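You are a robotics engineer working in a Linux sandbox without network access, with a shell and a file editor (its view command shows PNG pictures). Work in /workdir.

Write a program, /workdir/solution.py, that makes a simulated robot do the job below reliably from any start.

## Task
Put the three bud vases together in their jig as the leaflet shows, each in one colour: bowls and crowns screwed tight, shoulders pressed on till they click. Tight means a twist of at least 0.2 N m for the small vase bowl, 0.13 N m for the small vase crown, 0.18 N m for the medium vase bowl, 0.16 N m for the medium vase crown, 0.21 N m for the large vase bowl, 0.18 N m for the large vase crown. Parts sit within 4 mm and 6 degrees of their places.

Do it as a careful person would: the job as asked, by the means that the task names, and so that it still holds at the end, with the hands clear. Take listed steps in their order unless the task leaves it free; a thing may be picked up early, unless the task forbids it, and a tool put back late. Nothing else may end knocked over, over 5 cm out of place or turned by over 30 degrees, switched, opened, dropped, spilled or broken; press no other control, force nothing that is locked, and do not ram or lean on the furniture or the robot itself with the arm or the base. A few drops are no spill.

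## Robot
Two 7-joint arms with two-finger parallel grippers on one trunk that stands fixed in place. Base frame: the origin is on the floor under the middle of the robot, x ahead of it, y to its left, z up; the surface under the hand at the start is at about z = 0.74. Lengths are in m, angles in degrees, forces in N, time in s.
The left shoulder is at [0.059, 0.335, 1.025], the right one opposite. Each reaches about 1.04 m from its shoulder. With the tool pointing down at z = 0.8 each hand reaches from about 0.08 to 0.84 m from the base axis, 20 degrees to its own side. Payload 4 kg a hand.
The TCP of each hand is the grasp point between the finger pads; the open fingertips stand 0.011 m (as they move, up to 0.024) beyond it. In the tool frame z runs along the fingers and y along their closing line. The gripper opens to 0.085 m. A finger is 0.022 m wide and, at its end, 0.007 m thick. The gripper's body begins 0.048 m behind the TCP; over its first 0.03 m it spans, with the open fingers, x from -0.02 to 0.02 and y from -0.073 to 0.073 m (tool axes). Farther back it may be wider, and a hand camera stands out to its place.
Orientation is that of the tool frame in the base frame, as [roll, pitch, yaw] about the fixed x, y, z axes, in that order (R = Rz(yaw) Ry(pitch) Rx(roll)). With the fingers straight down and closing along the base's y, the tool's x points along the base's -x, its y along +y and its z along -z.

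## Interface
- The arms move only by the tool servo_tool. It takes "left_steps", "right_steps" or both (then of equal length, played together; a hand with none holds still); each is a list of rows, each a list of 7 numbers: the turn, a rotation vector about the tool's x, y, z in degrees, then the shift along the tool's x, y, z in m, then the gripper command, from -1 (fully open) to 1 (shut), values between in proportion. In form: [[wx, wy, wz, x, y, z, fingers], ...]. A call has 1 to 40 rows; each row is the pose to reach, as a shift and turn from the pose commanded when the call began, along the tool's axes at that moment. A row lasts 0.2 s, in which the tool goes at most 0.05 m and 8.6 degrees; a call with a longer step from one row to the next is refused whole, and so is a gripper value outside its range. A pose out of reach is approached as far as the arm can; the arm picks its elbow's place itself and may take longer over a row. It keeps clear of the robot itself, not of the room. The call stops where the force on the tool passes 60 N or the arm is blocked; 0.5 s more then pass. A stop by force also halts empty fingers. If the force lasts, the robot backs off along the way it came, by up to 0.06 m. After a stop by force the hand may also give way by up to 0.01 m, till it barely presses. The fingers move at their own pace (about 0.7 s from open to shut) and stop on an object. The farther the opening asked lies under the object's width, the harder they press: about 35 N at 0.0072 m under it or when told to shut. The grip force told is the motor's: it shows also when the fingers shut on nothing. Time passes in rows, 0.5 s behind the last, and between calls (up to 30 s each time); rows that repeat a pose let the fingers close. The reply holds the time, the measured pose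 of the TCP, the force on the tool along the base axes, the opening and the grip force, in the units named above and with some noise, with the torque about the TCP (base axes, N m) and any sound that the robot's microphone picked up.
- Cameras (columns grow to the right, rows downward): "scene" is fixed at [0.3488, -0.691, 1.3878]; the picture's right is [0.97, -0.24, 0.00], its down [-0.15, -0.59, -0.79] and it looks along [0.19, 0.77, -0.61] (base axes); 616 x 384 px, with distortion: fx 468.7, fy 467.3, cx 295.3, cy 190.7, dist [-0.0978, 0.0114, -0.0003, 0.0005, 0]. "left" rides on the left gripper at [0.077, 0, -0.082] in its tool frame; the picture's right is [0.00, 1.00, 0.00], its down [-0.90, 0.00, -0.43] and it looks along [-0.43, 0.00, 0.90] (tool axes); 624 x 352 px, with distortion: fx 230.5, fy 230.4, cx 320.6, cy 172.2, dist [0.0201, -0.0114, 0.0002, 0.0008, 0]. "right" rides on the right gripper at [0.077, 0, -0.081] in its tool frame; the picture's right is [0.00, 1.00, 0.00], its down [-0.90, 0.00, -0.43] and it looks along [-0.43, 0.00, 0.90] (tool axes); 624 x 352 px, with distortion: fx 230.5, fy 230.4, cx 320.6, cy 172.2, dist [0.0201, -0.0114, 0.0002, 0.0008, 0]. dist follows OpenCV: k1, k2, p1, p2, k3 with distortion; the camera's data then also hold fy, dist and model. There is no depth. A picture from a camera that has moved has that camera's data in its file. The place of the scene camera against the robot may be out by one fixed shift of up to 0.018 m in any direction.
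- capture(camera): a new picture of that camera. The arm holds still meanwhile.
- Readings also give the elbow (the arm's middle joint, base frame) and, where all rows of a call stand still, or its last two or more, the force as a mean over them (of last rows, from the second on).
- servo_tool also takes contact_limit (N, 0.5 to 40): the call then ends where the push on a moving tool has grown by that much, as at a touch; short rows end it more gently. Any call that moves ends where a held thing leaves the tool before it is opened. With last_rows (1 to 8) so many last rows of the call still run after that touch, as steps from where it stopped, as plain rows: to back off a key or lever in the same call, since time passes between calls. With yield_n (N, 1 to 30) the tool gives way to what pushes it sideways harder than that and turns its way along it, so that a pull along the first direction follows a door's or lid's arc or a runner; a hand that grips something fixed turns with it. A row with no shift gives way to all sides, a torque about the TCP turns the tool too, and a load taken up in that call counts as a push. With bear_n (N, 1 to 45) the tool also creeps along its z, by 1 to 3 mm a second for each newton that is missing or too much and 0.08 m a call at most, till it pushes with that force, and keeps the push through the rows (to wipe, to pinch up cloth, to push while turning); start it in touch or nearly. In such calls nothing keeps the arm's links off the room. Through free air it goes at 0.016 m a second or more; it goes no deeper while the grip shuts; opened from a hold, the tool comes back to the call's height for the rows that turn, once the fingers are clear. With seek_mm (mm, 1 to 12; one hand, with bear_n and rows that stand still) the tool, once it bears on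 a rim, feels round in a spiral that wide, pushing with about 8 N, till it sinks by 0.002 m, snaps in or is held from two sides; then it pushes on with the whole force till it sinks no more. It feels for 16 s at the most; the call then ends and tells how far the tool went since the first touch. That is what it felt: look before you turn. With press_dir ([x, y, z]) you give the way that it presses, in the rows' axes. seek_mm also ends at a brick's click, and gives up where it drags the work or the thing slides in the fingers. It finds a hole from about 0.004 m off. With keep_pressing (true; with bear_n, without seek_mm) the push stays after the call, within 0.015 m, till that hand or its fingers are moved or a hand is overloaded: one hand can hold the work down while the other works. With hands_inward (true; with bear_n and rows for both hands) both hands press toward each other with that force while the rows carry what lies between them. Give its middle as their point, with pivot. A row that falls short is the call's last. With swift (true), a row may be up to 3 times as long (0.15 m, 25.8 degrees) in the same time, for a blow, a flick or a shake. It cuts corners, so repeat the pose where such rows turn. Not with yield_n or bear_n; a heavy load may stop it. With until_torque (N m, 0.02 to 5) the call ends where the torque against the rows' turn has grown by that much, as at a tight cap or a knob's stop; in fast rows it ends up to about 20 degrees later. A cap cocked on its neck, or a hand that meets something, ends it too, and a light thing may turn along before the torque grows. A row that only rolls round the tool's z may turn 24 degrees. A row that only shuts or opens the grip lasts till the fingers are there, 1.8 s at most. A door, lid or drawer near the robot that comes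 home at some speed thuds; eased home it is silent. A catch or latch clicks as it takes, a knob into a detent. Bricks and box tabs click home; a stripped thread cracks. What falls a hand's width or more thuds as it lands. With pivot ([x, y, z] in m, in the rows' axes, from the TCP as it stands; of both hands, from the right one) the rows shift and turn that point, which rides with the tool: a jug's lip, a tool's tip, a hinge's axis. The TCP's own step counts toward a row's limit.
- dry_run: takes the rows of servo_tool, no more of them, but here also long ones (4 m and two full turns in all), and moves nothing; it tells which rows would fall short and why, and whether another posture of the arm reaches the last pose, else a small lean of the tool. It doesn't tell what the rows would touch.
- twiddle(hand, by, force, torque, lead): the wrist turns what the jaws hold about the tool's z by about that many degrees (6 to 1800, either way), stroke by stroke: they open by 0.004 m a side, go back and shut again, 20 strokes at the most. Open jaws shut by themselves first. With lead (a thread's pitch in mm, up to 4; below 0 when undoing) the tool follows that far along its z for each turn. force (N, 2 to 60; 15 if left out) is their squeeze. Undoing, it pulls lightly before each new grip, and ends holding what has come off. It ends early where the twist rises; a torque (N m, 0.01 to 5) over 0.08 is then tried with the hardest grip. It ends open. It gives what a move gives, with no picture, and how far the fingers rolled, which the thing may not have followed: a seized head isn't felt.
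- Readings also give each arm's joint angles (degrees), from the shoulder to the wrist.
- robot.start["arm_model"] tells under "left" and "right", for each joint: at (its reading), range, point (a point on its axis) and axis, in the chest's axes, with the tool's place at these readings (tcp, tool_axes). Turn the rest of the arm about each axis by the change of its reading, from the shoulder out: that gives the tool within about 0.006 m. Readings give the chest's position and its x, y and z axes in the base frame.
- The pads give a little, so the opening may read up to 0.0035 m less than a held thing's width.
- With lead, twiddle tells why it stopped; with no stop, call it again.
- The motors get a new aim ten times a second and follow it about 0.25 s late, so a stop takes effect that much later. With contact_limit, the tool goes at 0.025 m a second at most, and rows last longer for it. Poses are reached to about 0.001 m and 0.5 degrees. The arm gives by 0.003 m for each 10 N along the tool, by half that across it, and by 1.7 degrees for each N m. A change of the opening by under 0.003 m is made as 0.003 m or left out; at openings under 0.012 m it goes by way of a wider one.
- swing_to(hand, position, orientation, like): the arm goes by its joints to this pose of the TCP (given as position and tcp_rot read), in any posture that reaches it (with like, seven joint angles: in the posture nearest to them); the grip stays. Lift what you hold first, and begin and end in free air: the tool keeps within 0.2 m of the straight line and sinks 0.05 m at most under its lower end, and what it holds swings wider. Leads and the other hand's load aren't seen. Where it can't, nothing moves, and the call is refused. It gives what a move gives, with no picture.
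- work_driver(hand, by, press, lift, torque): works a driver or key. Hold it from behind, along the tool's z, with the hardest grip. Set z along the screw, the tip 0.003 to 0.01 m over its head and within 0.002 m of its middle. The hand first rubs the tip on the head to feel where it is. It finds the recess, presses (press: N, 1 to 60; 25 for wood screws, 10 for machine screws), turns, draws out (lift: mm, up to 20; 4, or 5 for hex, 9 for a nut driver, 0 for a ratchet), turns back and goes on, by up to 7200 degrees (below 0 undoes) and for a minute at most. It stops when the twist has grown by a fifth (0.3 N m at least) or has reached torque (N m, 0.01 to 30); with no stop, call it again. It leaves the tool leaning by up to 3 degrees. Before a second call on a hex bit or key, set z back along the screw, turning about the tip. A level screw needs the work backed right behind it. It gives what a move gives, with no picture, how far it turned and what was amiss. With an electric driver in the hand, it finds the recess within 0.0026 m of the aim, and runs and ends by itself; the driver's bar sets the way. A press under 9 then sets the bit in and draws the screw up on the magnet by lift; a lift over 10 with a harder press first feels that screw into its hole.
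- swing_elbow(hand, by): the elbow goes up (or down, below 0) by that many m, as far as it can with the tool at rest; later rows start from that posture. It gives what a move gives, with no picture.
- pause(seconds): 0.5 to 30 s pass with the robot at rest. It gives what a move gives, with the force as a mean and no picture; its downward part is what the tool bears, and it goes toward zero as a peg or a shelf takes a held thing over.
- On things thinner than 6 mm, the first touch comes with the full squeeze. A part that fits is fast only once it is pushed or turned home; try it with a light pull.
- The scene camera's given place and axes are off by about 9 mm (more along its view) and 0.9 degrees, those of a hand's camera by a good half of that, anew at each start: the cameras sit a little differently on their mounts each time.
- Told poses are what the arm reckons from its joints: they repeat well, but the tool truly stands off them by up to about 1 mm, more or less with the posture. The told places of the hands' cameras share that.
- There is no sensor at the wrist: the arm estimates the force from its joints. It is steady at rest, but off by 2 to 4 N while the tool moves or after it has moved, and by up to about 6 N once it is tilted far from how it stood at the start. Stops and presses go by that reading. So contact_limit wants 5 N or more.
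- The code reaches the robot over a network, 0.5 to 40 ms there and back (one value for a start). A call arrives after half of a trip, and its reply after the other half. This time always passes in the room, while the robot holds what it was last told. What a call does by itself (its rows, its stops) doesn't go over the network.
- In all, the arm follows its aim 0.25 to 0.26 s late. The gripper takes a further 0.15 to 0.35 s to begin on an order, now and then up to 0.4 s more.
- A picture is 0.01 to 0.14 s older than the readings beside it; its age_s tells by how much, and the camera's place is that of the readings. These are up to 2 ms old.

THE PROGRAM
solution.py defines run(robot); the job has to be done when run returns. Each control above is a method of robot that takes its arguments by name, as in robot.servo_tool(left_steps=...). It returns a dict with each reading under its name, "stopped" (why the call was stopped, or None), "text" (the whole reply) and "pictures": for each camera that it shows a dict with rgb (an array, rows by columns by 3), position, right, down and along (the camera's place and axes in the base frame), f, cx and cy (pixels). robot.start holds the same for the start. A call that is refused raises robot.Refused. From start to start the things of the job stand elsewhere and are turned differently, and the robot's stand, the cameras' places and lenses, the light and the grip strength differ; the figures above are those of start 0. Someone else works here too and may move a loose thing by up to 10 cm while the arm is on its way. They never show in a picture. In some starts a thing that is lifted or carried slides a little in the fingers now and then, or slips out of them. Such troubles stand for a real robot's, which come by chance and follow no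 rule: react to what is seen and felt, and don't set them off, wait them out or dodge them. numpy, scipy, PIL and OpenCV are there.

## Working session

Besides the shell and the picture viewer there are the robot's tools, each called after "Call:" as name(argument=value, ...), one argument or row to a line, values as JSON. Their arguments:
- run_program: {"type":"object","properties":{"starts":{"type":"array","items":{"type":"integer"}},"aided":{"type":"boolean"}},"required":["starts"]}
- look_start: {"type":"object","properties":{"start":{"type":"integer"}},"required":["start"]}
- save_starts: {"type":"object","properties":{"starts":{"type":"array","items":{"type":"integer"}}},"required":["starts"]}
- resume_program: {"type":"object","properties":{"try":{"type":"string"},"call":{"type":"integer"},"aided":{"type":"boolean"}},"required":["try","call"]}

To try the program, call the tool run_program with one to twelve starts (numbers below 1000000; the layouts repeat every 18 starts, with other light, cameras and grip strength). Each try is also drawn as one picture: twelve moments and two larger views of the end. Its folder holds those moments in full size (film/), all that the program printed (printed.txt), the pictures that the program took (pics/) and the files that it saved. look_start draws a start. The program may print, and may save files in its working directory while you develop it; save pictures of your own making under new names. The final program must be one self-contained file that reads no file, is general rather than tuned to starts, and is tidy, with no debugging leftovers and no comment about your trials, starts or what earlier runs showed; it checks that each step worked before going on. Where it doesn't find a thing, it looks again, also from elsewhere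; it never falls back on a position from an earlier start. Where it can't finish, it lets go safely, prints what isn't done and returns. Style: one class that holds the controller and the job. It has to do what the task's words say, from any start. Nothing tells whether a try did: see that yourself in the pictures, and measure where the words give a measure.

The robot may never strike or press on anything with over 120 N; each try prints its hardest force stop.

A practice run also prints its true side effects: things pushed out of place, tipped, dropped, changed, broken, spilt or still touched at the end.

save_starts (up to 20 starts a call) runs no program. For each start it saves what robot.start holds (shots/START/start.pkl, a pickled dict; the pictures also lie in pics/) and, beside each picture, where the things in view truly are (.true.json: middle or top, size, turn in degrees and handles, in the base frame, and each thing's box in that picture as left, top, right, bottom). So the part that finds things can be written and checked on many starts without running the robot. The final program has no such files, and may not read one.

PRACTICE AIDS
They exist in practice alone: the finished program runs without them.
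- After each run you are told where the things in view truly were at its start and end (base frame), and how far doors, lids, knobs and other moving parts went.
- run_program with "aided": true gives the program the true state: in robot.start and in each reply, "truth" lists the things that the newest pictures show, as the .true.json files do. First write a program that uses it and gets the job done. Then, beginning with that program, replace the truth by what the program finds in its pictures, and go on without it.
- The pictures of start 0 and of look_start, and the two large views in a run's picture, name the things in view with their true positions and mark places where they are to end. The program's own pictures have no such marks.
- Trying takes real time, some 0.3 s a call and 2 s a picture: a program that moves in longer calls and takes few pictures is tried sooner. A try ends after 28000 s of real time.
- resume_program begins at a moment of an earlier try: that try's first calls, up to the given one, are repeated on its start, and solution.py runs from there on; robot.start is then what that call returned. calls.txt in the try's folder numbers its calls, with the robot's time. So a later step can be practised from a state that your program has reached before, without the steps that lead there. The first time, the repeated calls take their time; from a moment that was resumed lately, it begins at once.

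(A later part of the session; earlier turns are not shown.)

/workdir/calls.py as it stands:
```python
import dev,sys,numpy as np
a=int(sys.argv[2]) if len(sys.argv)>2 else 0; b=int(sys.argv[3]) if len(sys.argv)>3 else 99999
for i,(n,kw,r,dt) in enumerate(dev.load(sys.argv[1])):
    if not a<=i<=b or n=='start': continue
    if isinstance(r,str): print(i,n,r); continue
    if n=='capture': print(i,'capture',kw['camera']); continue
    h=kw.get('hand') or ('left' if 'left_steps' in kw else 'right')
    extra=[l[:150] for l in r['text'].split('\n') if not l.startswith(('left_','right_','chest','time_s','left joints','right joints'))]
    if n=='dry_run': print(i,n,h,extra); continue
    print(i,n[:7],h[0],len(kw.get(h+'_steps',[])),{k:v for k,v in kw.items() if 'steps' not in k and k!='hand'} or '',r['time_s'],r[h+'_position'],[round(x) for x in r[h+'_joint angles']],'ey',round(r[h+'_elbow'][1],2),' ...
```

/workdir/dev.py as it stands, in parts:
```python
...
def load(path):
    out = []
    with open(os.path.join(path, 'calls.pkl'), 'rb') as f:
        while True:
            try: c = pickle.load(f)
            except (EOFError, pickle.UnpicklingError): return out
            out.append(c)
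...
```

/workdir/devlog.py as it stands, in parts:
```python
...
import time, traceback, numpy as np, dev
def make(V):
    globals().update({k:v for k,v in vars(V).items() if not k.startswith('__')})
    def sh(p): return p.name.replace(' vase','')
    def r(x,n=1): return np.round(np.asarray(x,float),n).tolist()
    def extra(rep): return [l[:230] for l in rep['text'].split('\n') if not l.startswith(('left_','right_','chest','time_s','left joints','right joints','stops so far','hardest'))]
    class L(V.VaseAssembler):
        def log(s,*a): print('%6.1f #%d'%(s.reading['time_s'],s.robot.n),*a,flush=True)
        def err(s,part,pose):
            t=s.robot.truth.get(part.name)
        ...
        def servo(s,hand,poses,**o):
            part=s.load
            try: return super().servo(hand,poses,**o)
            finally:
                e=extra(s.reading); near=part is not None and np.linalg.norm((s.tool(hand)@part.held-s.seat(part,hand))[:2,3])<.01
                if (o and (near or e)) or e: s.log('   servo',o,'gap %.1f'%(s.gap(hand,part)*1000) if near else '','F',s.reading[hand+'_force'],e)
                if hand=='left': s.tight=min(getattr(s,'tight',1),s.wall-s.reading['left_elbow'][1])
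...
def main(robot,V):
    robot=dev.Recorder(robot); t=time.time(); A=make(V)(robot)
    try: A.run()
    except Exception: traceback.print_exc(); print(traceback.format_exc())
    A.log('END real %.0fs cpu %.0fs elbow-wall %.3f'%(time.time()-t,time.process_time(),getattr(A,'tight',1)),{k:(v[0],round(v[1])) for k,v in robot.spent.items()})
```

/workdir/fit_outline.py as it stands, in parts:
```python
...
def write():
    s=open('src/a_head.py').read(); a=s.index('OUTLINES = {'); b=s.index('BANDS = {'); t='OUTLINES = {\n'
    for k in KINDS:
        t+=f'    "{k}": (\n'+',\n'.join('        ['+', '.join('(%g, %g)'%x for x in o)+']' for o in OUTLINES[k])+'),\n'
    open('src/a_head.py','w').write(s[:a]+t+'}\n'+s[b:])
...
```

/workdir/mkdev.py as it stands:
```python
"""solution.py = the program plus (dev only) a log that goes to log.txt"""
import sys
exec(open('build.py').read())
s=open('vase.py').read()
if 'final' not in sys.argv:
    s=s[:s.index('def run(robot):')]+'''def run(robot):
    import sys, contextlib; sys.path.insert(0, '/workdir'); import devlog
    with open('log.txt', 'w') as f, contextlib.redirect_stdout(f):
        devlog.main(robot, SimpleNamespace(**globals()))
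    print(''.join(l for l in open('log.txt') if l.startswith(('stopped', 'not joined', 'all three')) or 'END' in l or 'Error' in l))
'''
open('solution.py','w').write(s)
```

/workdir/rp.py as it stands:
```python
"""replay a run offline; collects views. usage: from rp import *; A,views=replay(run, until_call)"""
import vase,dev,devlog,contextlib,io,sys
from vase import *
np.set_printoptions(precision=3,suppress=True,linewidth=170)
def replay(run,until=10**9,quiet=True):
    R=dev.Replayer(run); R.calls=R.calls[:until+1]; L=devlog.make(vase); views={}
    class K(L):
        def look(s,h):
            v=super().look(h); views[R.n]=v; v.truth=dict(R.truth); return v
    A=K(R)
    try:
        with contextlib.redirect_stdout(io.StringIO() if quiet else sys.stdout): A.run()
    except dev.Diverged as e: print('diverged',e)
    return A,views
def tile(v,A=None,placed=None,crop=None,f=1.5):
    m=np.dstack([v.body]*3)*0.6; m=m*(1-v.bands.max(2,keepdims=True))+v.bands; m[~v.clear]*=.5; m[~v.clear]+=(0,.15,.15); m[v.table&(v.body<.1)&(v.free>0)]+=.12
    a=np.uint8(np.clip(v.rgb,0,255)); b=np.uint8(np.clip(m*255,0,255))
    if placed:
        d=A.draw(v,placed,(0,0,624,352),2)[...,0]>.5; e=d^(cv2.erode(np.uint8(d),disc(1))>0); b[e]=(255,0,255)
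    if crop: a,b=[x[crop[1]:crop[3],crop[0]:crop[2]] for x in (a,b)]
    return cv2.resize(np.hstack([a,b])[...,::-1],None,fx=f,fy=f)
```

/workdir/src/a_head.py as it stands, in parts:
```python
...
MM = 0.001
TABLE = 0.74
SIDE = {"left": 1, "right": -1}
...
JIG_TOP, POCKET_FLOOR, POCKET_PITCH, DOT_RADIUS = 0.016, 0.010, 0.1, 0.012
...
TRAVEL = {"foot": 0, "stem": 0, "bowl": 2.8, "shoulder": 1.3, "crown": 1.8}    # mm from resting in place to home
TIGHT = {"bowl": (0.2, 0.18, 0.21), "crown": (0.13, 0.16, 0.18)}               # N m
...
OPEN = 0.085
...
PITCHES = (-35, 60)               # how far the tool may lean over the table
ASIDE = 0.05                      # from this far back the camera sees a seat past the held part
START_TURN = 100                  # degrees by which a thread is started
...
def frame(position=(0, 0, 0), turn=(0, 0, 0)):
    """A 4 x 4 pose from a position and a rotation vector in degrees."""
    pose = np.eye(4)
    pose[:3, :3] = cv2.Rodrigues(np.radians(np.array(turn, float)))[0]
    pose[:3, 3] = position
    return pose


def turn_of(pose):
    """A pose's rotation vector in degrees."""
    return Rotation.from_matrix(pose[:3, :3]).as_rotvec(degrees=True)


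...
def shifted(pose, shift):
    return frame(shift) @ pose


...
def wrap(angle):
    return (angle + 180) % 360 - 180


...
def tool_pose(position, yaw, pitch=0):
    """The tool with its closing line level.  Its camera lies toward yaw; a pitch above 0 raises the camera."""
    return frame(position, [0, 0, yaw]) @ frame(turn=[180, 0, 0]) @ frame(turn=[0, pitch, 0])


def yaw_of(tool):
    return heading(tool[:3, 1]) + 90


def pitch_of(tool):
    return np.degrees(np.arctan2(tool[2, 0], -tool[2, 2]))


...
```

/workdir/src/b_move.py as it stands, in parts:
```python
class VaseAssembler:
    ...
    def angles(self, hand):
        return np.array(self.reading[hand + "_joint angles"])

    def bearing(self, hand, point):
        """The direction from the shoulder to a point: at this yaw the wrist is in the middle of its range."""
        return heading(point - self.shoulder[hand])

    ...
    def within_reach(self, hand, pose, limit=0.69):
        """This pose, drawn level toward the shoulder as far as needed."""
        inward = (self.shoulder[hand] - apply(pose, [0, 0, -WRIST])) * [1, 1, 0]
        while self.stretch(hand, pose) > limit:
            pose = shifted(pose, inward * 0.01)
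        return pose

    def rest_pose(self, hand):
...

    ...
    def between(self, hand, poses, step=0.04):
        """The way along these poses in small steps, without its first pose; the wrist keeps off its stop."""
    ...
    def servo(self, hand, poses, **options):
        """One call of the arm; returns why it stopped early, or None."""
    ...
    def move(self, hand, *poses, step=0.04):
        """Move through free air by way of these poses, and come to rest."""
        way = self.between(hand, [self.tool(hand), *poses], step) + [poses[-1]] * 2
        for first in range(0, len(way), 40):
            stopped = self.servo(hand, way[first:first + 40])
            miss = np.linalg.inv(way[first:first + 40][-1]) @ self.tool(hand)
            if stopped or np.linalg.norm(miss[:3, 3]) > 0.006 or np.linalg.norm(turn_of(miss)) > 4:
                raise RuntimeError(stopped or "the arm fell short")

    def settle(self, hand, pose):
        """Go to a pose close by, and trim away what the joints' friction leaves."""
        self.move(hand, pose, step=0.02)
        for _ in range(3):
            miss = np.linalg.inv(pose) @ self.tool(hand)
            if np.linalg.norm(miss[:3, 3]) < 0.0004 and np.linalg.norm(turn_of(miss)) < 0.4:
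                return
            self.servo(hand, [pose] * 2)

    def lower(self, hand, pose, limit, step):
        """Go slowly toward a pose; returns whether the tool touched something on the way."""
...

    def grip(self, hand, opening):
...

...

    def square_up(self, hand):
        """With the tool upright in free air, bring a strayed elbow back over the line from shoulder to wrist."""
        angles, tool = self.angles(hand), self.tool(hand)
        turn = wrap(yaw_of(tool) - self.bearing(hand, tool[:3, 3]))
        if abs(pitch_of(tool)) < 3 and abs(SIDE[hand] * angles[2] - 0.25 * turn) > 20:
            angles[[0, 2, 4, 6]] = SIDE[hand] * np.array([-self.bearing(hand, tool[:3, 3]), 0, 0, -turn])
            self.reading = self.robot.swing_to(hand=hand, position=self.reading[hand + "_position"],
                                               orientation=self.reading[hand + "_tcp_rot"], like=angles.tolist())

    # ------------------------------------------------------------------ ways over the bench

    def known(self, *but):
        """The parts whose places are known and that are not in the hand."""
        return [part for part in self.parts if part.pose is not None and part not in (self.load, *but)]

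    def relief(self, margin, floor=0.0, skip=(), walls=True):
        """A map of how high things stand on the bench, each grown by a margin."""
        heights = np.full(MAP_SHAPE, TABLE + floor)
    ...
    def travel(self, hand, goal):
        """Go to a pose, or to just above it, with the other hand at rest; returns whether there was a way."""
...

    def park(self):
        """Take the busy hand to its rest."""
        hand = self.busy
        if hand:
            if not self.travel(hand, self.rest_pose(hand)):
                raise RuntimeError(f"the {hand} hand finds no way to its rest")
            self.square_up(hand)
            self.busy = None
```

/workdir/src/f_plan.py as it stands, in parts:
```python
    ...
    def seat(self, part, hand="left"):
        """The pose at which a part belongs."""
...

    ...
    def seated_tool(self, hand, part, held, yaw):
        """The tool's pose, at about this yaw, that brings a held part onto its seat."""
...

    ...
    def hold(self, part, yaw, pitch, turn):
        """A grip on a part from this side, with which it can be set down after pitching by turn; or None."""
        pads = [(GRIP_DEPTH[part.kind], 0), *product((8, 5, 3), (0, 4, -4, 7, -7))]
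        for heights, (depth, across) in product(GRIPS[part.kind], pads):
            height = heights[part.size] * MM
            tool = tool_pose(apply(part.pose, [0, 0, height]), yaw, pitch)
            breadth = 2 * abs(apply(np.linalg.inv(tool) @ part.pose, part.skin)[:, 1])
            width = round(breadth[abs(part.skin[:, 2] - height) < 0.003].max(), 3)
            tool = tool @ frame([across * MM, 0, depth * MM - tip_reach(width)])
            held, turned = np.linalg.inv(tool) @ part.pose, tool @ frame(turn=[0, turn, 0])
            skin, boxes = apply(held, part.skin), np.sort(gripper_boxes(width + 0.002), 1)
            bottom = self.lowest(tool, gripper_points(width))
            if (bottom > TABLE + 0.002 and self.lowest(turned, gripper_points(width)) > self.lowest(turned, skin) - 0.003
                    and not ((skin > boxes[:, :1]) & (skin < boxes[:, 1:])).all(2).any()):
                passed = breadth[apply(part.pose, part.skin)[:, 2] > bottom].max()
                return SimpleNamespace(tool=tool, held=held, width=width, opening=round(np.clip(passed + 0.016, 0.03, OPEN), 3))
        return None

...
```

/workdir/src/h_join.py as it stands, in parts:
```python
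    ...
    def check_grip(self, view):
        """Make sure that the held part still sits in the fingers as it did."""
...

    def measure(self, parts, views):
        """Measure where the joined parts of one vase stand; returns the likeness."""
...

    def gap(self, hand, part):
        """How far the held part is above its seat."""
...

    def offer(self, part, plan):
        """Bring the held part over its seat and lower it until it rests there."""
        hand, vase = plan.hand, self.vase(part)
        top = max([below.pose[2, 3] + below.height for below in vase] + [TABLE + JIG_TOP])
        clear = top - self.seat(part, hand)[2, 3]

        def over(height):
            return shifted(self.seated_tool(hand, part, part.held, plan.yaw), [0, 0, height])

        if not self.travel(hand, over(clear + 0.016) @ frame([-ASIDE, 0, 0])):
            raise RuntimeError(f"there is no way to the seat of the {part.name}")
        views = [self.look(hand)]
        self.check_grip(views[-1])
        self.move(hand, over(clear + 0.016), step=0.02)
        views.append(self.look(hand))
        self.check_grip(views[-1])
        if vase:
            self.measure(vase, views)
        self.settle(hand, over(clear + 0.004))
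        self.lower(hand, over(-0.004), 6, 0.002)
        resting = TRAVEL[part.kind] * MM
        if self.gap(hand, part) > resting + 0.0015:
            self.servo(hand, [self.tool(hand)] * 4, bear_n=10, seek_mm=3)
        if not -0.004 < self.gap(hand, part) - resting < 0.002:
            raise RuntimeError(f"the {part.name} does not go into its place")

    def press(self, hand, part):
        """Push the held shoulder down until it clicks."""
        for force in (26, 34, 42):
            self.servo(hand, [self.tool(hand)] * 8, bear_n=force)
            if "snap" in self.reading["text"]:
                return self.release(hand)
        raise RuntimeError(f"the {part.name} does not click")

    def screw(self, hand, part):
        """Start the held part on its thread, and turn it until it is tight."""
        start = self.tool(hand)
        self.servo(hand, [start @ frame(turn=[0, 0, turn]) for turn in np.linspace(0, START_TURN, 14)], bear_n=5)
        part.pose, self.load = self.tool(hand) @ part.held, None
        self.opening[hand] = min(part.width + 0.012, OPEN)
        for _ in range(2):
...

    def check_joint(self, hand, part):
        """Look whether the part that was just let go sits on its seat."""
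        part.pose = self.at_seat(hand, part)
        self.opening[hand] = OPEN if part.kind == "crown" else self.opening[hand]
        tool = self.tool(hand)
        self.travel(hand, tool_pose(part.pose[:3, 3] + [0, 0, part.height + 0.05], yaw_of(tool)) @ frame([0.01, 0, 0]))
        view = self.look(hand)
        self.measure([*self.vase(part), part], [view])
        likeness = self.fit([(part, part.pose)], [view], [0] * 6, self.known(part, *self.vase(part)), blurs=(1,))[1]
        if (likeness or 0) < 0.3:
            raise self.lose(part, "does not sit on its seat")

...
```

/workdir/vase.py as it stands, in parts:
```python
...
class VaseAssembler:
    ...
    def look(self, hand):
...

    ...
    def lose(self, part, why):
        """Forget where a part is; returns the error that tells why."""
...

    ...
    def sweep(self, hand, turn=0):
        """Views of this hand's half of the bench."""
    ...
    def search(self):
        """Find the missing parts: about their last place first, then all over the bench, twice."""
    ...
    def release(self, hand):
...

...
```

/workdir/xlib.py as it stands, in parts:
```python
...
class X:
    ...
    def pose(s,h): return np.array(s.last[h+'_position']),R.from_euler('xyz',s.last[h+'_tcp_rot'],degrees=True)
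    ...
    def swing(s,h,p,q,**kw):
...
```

View /workdir/v/a.png

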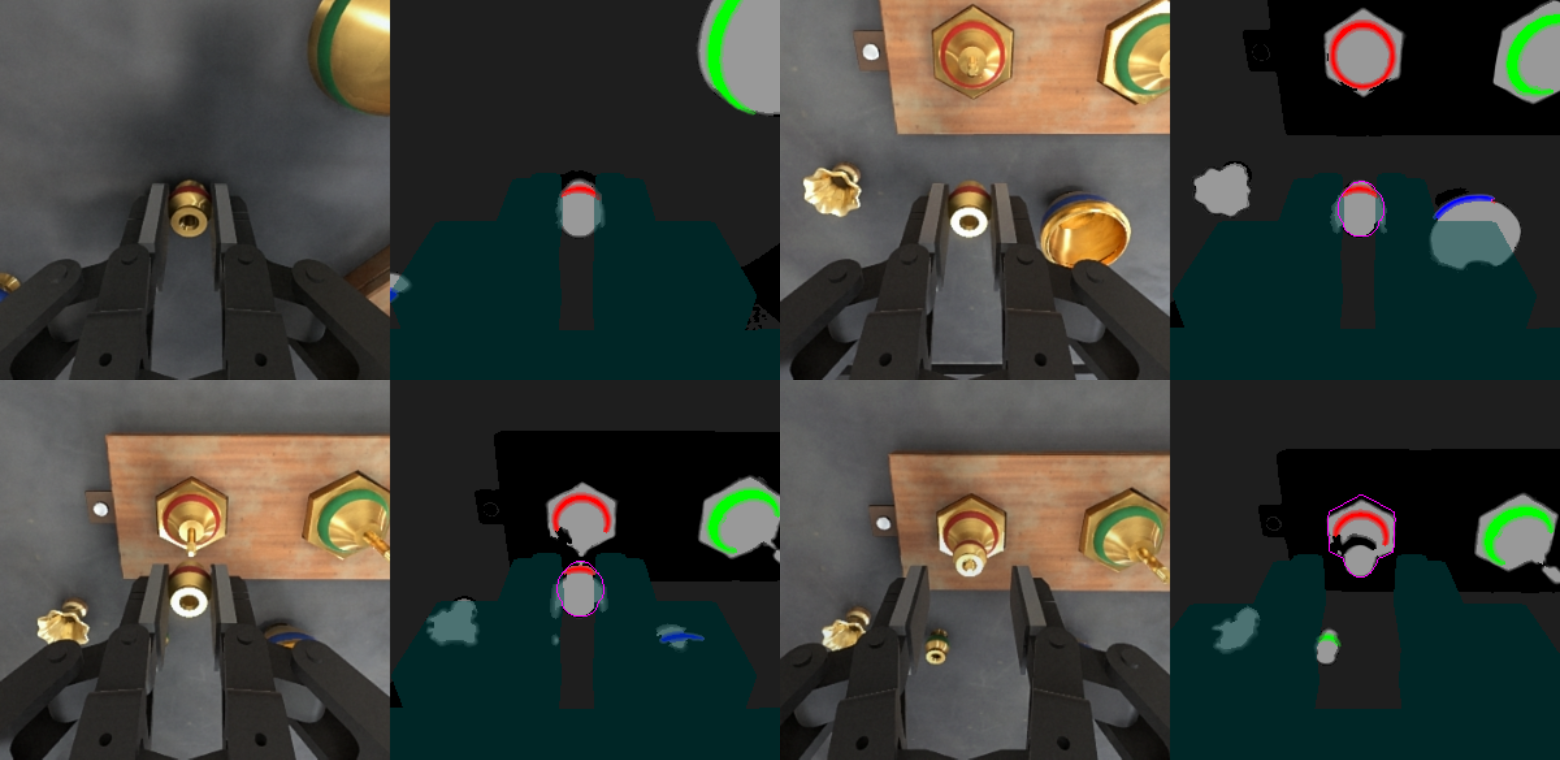

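```bash
cd /workdir && python3 calls.py runs/015_start13 100 105 | cut -c1-330; python3 calls.py runs/015_start0 462 463 | cut -c1-300; cat > t3.py <<'E'
from rp import *
import pickle
out={}
for k,n in ((0,153),(3,235),(13,190)):
    A,views=replay('runs/015_start%d'%k,n)
    keep={i:v for i,v in views.items() if i>52}
    for v in keep.values():
        v.rgb=np.float16(v.rgb); del v.bands,v.body
        v.load=[(A.parts.index(p) if False else [q.name for q in A.parts].index(p.name),pose) for p,pose in v.load]
    out[k]=dict(views=keep,jig=A.jig,mount=A.mount,poses=[p.pose for p in A.parts])
pickle.dump(out,open('v/r15.pkl','wb'))
E
python3 t3.py; python3 - <<'E'
import pickle,cv2,numpy as np
D=pickle.load(open('/workdir/v/r15.pkl','rb'))
ims=[]
for k,ns in ((0,(65,67,72,153)),(3,(111,157,227,235)),(13,(75,96,147,190))):
    ims.append(np.hstack([cv2.resize(np.uint8(np.clip(np.float32(D[k]['views'][n].rgb),0,255))[90:300,240:400,::-1],None,fx=2.2,fy=2.2,interpolation=cv2.INTER_CUBIC) for n in ns]))
cv2.imwrite('/workdir/v/a.png',np.vstack(ims))
E
```

```text
100 servo_t l 2  172.2 [0.5608, -0.1193, 0.8246] [43, 62, 3, 45, -3, 73, -46] ey 0.08 w 0.0056 Fz -1.5 
101 servo_t l 9 {'contact_limit': 6} 174.0 [0.5611, -0.1204, 0.8172] [43, 63, 4, 44, -3, 74, -47] ey 0.08 w 0.0056 Fz -1.1 ["stopped in row 7 (left hand): the force on the tool changed by as much as was asked; the commanded pose now lies on the row's line, as far along as th"]
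102 servo_t l 4 {'bear_n': 10, 'seek_mm': 3} 191.3 [0.5617, -0.1204, 0.8128] [43, 63, 4, 44, -3, 74, -47] ey 0.08 w 0.0056 Fz 7.8 ['the left tool went since the first touch: [0.0006, -0.0003, -0.0011]']
103 servo_t l 3  193.4 [0.5617, -0.1201, 0.8128] [43, 63, 4, 44, -3, 73, -47] ey 0.08 w 0.03 Fz -0.3 
104 servo_t l 6  195.1 [0.5711, -0.1206, 0.8551] [42, 62, 4, 38, -3, 80, -46] ey 0.08 w 0.03 Fz -0.6 
105 servo_t l 18  199.3 [0.4188, 0.2407, 1.0396] [18, 9, 4, 98, -1, 73, -13] ey 0.32 w 0.03 Fz -0.9 
462 servo_t r 10  982.6 [0.5124, -0.4455, 0.8408] [55, 58, 66, 135, 21, -16, -89] ey -0.04 w 0.0853 Fz -4.0 
463 capture right
diverged 154 servo_tool
diverged 236 servo_tool
diverged 191 servo_tool
```

View /workdir/v/a.png

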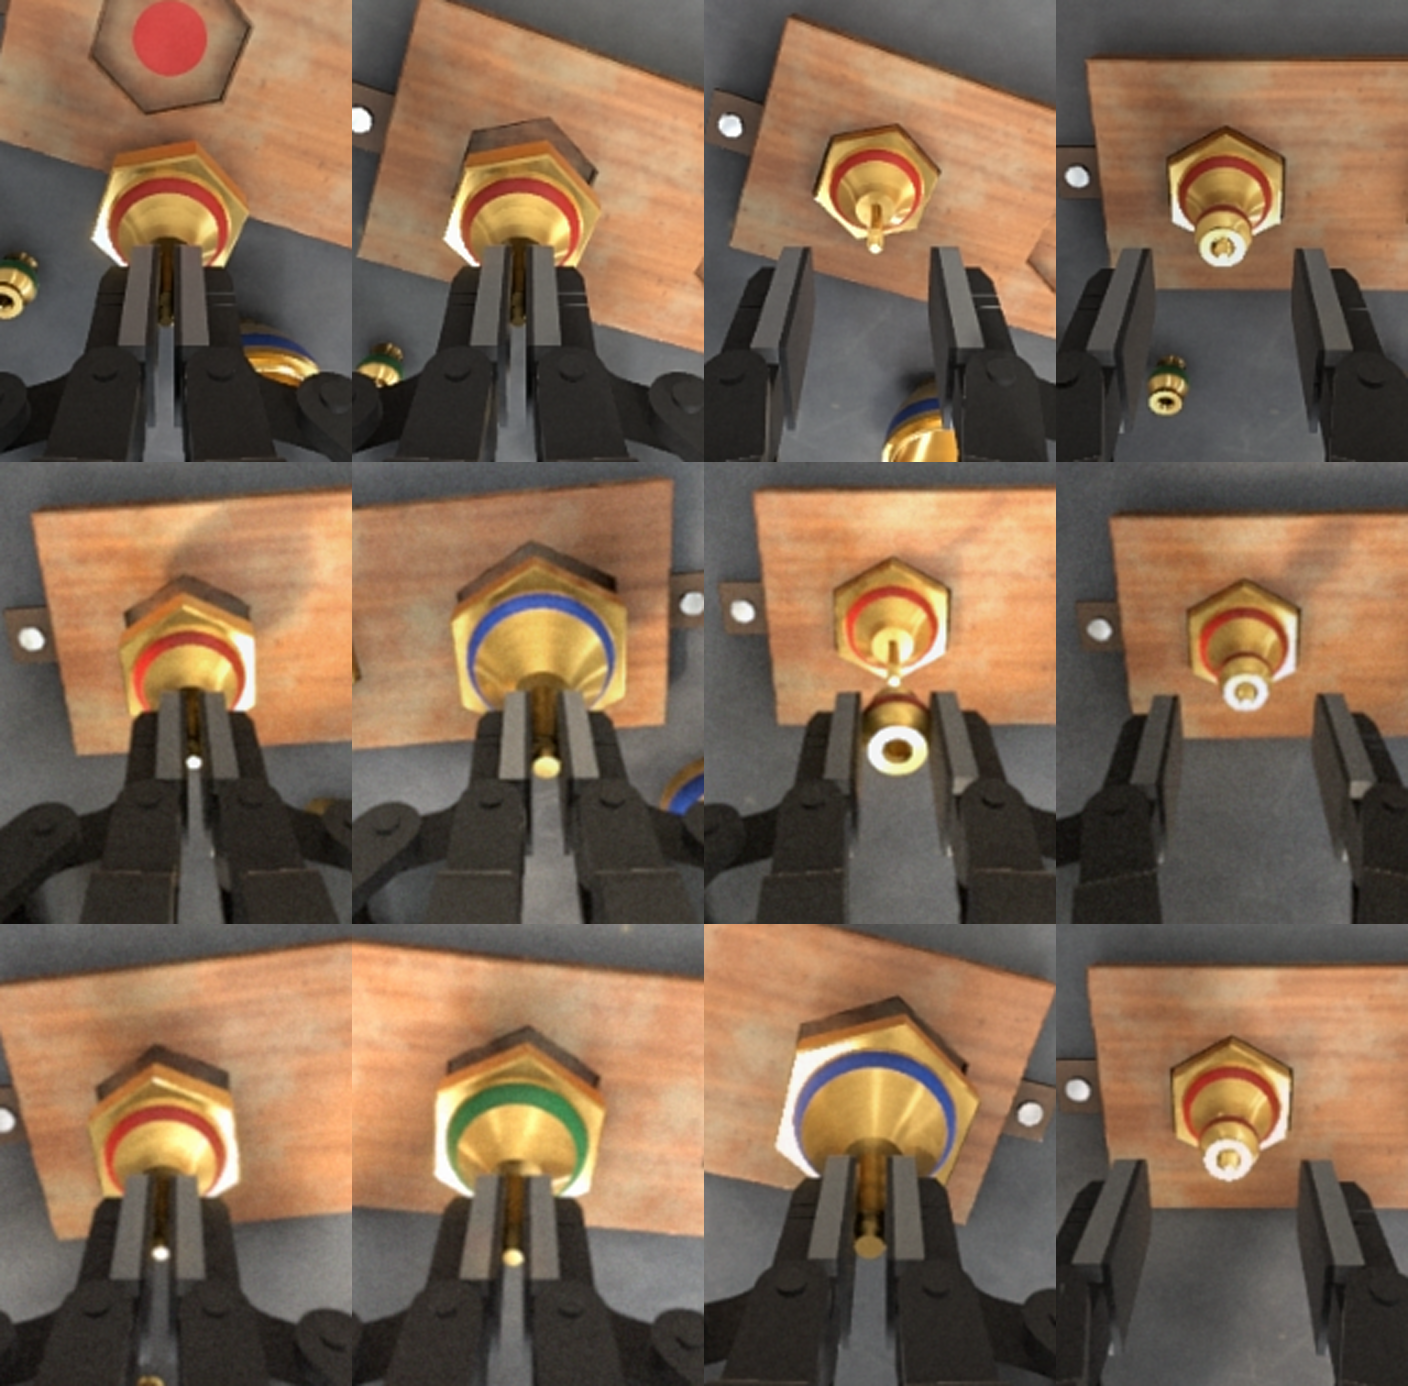

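```bash
cd /workdir && python3 - <<'E'
import dev,numpy as np
for k,a,b in ((13,101,105),(13,150,154),(0,92,96),(0,69,72),(3,138,142)):
    C=dev.load('runs/015_start%d'%k); print('--',k)
    for i in range(a,b):
        n,kw,r,dt=C[i]
        if n!='servo_tool': print(i,n); continue
        h='left' if 'left_steps' in kw else 'right'
        print(i,len(kw[h+'_steps']),np.round(kw[h+'_steps'][-1],4),r['time_s'],r[h+'_position'],r[h+'_force'])
print(C[139][2]['text'])
print(C[140][2]['text'])
E
```

```text
-- 13
101 9 [ 2.000e-01 -1.001e-01  1.490e-02  8.000e-04  3.000e-04  1.420e-02
  1.000e+00] 174.0 [0.5611, -0.1204, 0.8172] [-0.2, -0.1, -1.1]
102 4 [ 0.  0.  0.  0. -0.  0.  1.] 191.3 [0.5617, -0.1204, 0.8128] [-4.6, 4.8, 7.8]
103 3 [0.     0.     0.     0.     0.     0.     0.2941] 193.4 [0.5617, -0.1201, 0.8128] [0.3, 0.1, -0.3]
104 6 [-0.2     0.3     0.0005  0.0097 -0.0012 -0.0481  0.2941] 195.1 [0.5711, -0.1206, 0.8551] [0.9, 0.7, -0.6]
-- 13
150 9 [ 1.001e-01 -1.000e-01 -3.950e-02 -0.000e+00  1.000e-04  1.420e-02
  1.000e+00] 268.3 [0.5621, -0.2209, 0.8241] [-2.3, -0.3, -1.5]
151 4 [-0. -0.  0. -0.  0.  0.  1.] 285.4 [0.561, -0.2209, 0.8192] [1.4, 2.5, 5.4]
152 3 [-0.     -0.      0.      0.      0.      0.      0.2941] 287.8 [0.561, -0.2209, 0.8193] [-1.5, 0.9, 0.4]
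153 6 [-0.     -0.4     0.      0.0108 -0.0005 -0.0482  0.2941] 289.5 [0.5677, -0.2196, 0.8622] [-0.9, -0.7, 0.1]
-- 0
92 8 [-1.001e-01  1.997e-01 -6.460e-02 -3.000e-04 -2.000e-04  1.380e-02
  1.000e+00] 153.1 [0.5112, 0.0799, 0.8215] [-0.3, -0.4, 2.0]
93 4 [-0.  0.  0. -0.  0.  0.  1.] 170.6 [0.5114, 0.0803, 0.8168] [-2.8, -3.5, 9.0]
94 3 [-0.      0.      0.      0.      0.      0.      0.2941] 172.8 [0.5112, 0.0803, 0.8168] [-0.6, -0.7, 1.2]
95 6 [ 0.4    -0.2     0.0007  0.0102  0.0006 -0.0441  0.2941] 174.5 [0.5207, 0.0774, 0.856] [-2.5, 0.5, -0.6]
-- 0
69 9 [1.001e-01 1.000e-04 7.990e-02 3.000e-04 1.000e-04 1.410e-02 1.000e+00] 123.4 [0.5119, 0.1794, 0.8102] [-0.5, -0.5, 1.0]
70 3 [ 0.      0.      0.      0.     -0.      0.      0.2941] 124.9 [0.5119, 0.1794, 0.8102] [-0.6, -0.4, 0.9]
71 6 [ 0.      0.1     0.      0.0094 -0.0009 -0.0446  0.2941] 126.7 [0.5207, 0.1833, 0.8546] [-0.8, -1.5, -0.8]
-- 3
138 9 [ 3.000e-04 -9.960e-02  1.017e-01  5.000e-04 -5.000e-04  1.430e-02
  1.000e+00] 239.5 [0.5119, 0.0298, 0.8198] [-0.2, 0.3, 0.0]
139 4 [-0. -0.  0.  0. -0.  0.  1.] 256.6 [0.5113, 0.029, 0.8147] [3.0, 1.8, 6.0]
140 3 [-0.     -0.      0.     -0.      0.      0.      0.2941] 258.6 [0.5112, 0.0291, 0.8147] [1.0, 0.1, -0.6]
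141 6 [-0.     -0.1     0.      0.0108 -0.0013 -0.0462  0.2941] 260.3 [0.5178, 0.0339, 0.8563] [-0.4, -0.3, -0.8]
time_s: 256.6
left_position: [0.5113, 0.029, 0.8147]
left_tcp_rot: [180.0, -0.1, 25.3]
left_force: [3.0, 1.8, 6.0]
left_mean force: [-0.93, 0.96, 6.65]
left_torque: [-0.08, 0.08, 0.0]
left_gripper_width: 0.0057
left_grasp_force: 31.2
left_joint angles: [31.9, 45.2, -3.1, 83.8, 3.0, 51.0, -61.1]
left_elbow: [0.316, 0.1771, 1.321]
right_position: [0.4201, -0.4504, 1.04]
right_tcp_rot: [180.0, 0.0, 0.0]
right_force: [0.9, -0.1, 1.0]
right_mean force: [0.9, -0.15, 1.03]
right_torque: [-0.02, 0.08, 0.0]
right_gripper_width: 0.0852
right_grasp_force: 0.2
right_joint angles: [-23.6, 10.9, -6.1, 95.5, 1.2, 73.6, 17.3]
right_elbow: [0.13, -0.3669, 1.4379]
left joints allow a turn about the tool's z of: [280.0, -160.0]
the left tool went since the first touch: [-0.0002, -0.0004, -0.0049]
chest position: [-0.0, 0.0002, 1.0247]
chest axes: [[1.0, 0.0, 0.0001], [0.0, 1.0, 0.0], [-0.0001, 0.0, 1.0]]
time_s: 258.6
left_position: [0.5112, 0.0291, 0.8147]
left_tcp_rot: [180.0, -0.1, 25.3]
left_force: [1.0, 0.1, -0.6]
left_mean force: [1.07, 0.07, -0.46]
left_torque: [-0.09, 0.1, -0.03]
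left_gripper_width: 0.03
left_grasp_force: 0.0
left_joint angles: [31.9, 45.2, -3.0, 83.8, 2.9, 51.0, -61.1]
left_elbow: [0.3161, 0.177, 1.322]
right_position: [0.4202, -0.4504, 1.04]
right_tcp_rot: [180.0, 0.0, 0.0]
right_force: [0.9, -0.1, 1.0]
right_mean force: [0.9, -0.12, 1.03]
right_torque: [-0.03, 0.08, 0.0]
right_gripper_width: 0.0852
right_grasp_force: 0.0
right_joint angles: [-23.6, 10.9, -6.1, 95.5, 1.2, 73.6, 17.3]
right_elbow: [0.13, -0.3669, 1.4379]
left joints allow a turn about the tool's z of: [280.0, -160.0]
chest position: [0.0001, 0.0002, 1.0247]
chest axes: [[1.0, 0.0, 0.0], [0.0, 1.0, 0.0], [0.0, 0.0, 1.0]]
```

```bash
cd /workdir && python3 - <<'E'
import re
def sub(f,a,b,n=1):
    s=open(f).read(); assert s.count(a)>=1,(f,a); open(f,'w').write(s.replace(a,b,n))
# move: one corrective call
sub('src/b_move.py','''            stopped = self.servo(hand, way[first:first + 40])
            miss = np.linalg.inv(way[first:first + 40][-1]) @ self.tool(hand)
            if stopped or np.linalg.norm(miss[:3, 3]) > 0.006 or np.linalg.norm(turn_of(miss)) > 4:
                raise RuntimeError(stopped or "the arm fell short")
''','''            rows = way[first:first + 40]
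            stopped = self.servo(hand, rows)
            if not stopped and not self.near(hand, rows[-1], 0.003, 2):
                stopped = self.servo(hand, rows[-1:] * 2)
            if stopped or not self.near(hand, rows[-1], 0.006, 4):
                raise RuntimeError(stopped or "the arm fell short")
''')
sub('src/b_move.py','''            miss = np.linalg.inv(pose) @ self.tool(hand)
            if np.linalg.norm(miss[:3, 3]) < 0.0004 and np.linalg.norm(turn_of(miss)) < 0.4:
                return
            self.servo(hand, [pose] * 2)
''','''            if not self.near(hand, pose, 0.0004, 0.4):
                self.servo(hand, [pose] * 2)
''')
sub('src/b_move.py','''    def bearing(self''','''    def near(self, hand, pose, distance, angle):
        miss = np.linalg.inv(pose) @ self.tool(hand)
        return np.linalg.norm(miss[:3, 3]) < distance and np.linalg.norm(turn_of(miss)) < angle

    def bearing(self''')
s=open('src/b_move.py').read()
a=s.index('    def square_up'); b=s.index('    # ------------------------------------------------------------------ ways')
s=s[:a]+'''    def swing(self, hand, pose):
        """Go to an upright pose by the joints, and end with the elbow over the line from shoulder to wrist."""
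        bearing = self.bearing(hand, pose[:3, 3])
        like = [-SIDE[hand] * bearing, 20, 0, 88, 0, 72, -SIDE[hand] * wrap(yaw_of(pose) - bearing)]
        orientation = Rotation.from_matrix(pose[:3, :3]).as_euler("xyz", degrees=True)
        self.reading = self.robot.swing_to(hand=hand, position=pose[:3, 3].tolist(), orientation=orientation.tolist(),
                                           like=[float(angle) for angle in like])

    def square_up(self, hand):
        """With the tool upright in free air, bring a strayed elbow back."""
        tool = self.tool(hand)
        turn = wrap(yaw_of(tool) - self.bearing(hand, tool[:3, 3]))
        if abs(pitch_of(tool)) < 3 and abs(SIDE[hand] * self.angles(hand)[2] - 0.25 * turn) > 20:
            self.swing(hand, tool)

'''+s[b:]
a=s.index('    def park(self)')
s=s[:a]+'''    def park(self):
        """Take the busy hand to its rest; out of an awkward posture, it rises and swings there."""
        hand = self.busy
        if hand:
            rest = self.rest_pose(hand)
            if not self.travel(hand, rest):
                above = self.within_reach(hand, shifted(self.tool(hand), [0, 0, rest[2, 3] - self.tool(hand)[2, 3]]))
                self.servo(hand, self.between(hand, [self.tool(hand), above])[:40])
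                self.swing(hand, rest)
            self.square_up(hand)
            self.busy = None
'''
open('src/b_move.py','w').write(s)

s=open('src/h_join.py').read()
a=s.index('    def offer(')
s=s[:a]+'''    def offer(self, part, plan):
        """Bring the held part over its seat and lower it until it rests there."""
        hand, vase = plan.hand, self.vase(part)
        top = max([below.pose[2, 3] + below.height for below in vase] + [TABLE + JIG_TOP])
        clear = top - self.seat(part, hand)[2, 3]

        def over(height):
            return shifted(self.seated_tool(hand, part, part.held, plan.yaw), [0, 0, height])

        if not self.travel(hand, over(clear + 0.016) @ frame([-ASIDE[part.kind], 0, 0])):
            raise RuntimeError(f"there is no way to the seat of the {part.name}")
        views = [self.look(hand)]
        self.check_grip(views[-1])
        self.move(hand, over(clear + 0.016), step=0.02)
        views.append(self.look(hand))
        self.check_grip(views[-1])
        if vase:
            self.measure(vase, views)
        self.settle(hand, over(clear + 0.004))
        self.lower(hand, over(-0.004), 6, 0.002)
        excess = self.gap(hand, part) - TRAVEL[part.kind] * MM
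        if excess > SLACK[part.kind] * MM:
            self.servo(hand, [self.tool(hand)] * 4, bear_n=10, seek_mm=3)
            excess = self.gap(hand, part) - TRAVEL[part.kind] * MM + PAD_GIVE
        if not -0.004 < excess < SLACK[part.kind] * MM:
            raise RuntimeError(f"the {part.name} does not go into its place")

    def press(self, hand, part):
        """Push the held shoulder down until it clicks."""
        for force in (26, 34, 42):
            self.servo(hand, [self.tool(hand)] * 8, bear_n=force)
            if "snap" in self.reading["text"]:
                return self.release(hand)
        raise RuntimeError(f"the {part.name} does not click")

    def screw(self, hand, part):
        """Start the held part on its thread, and turn it until it is tight."""
        start = self.tool(hand)
        self.servo(hand, [start @ frame(turn=[0, 0, turn]) for turn in np.linspace(0, START_TURN, 14)], bear_n=5)
        part.pose, self.load = self.tool(hand) @ part.held, None
        self.opening[hand] = min(part.width + 0.012, OPEN)
        for _ in range(2):
            self.reading = self.robot.twiddle(hand=hand, by=1260, lead=1.0, torque=TIGHT[part.kind][part.size] + 0.17)
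            if re.search("twist at the wrist rose|turns too hard", self.reading["text"]):
                return self.grip(hand, self.opening[hand])
            if "hold nothing" in self.reading["text"]:
                break
        raise self.lose(part, "does not get tight")

    def join(self, part, plan):
        hand = plan.hand
        if plan.yaw is not None:
            self.offer(part, plan)
        if part.kind in TIGHT:
            self.screw(hand, part)
        elif part.kind == "shoulder":
            self.press(hand, part)
        else:
            self.release(hand)
        part.pose, part.joined = self.seat(part, hand), True
        tool = self.tool(hand)
        self.look(hand)
        self.travel(hand, tool_pose(part.pose[:3, 3] + [0, 0, part.height + 0.05], yaw_of(tool)) @ frame([-0.04, 0, 0]))
        self.look(hand)
'''
open('src/h_join.py','w').write(s)
sub('src/a_head.py','ASIDE = 0.05                      # from this far back the camera sees a seat past the held part',
 'ASIDE = {"foot": 0.09, "stem": 0.065, "bowl": 0.065, "shoulder": 0.065, "crown": 0.065}    # from this far back the camera sees a seat past the held part\nSLACK = {"foot": 1.5, "stem": 8, "bowl": 1.5, "shoulder": 1.5, "crown": 1.5}\nPAD_GIVE = 0.001')
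sub('src/f_plan.py','frame([-ASIDE, 0, 0])','frame([-ASIDE[part.kind], 0, 0])')
sub('src/f_plan.py','held=held, width=width, opening','held=held, yaw=None, width=width, opening')
s=open('devlog.py').read()
a=s.index('        def check_joint'); b=s.index('        def square_up')
s=s[:a]+'''        def sweep(s,*a):
            s.sweeps=getattr(s,'sweeps',0)+1
            if s.sweeps>8: raise Cut('too many sweeps')
            return super().sweep(*a)
        def advance(s,part):
            part.tries=getattr(part,'tries',0)+1
            if s.reading['time_s']>MAXT or part.tries>8: raise Cut('cut off')
            return super().advance(part)
'''+s[b:]
s=s.replace("def make(V):","MAXT=2000\nclass Cut(Exception): pass\ndef make(V):")
s=s.replace("    except Exception:","    except Cut as e: print('stopped: DEV',e)\n    except Exception:")
s=s.replace("e=extra(s.reading); near","e=[x[:60] if 'as much as was asked' in x else x for x in extra(s.reading)]; near")
s=s.replace("[l[:230] for l","[l[:230].replace('(left hand)','').replace('(right hand)','').replace(': the force on the tool changed by as much as was asked',' touch').split('; the commanded')[0] for l")
open('devlog.py','w').write(s)
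E
python3 mkdev.py; free -m; nproc
```

```text
               total        used        free      shared  buff/cache   available
Mem:            3984         344        3402          13         463        3640
Swap:              0           0           0
2
```

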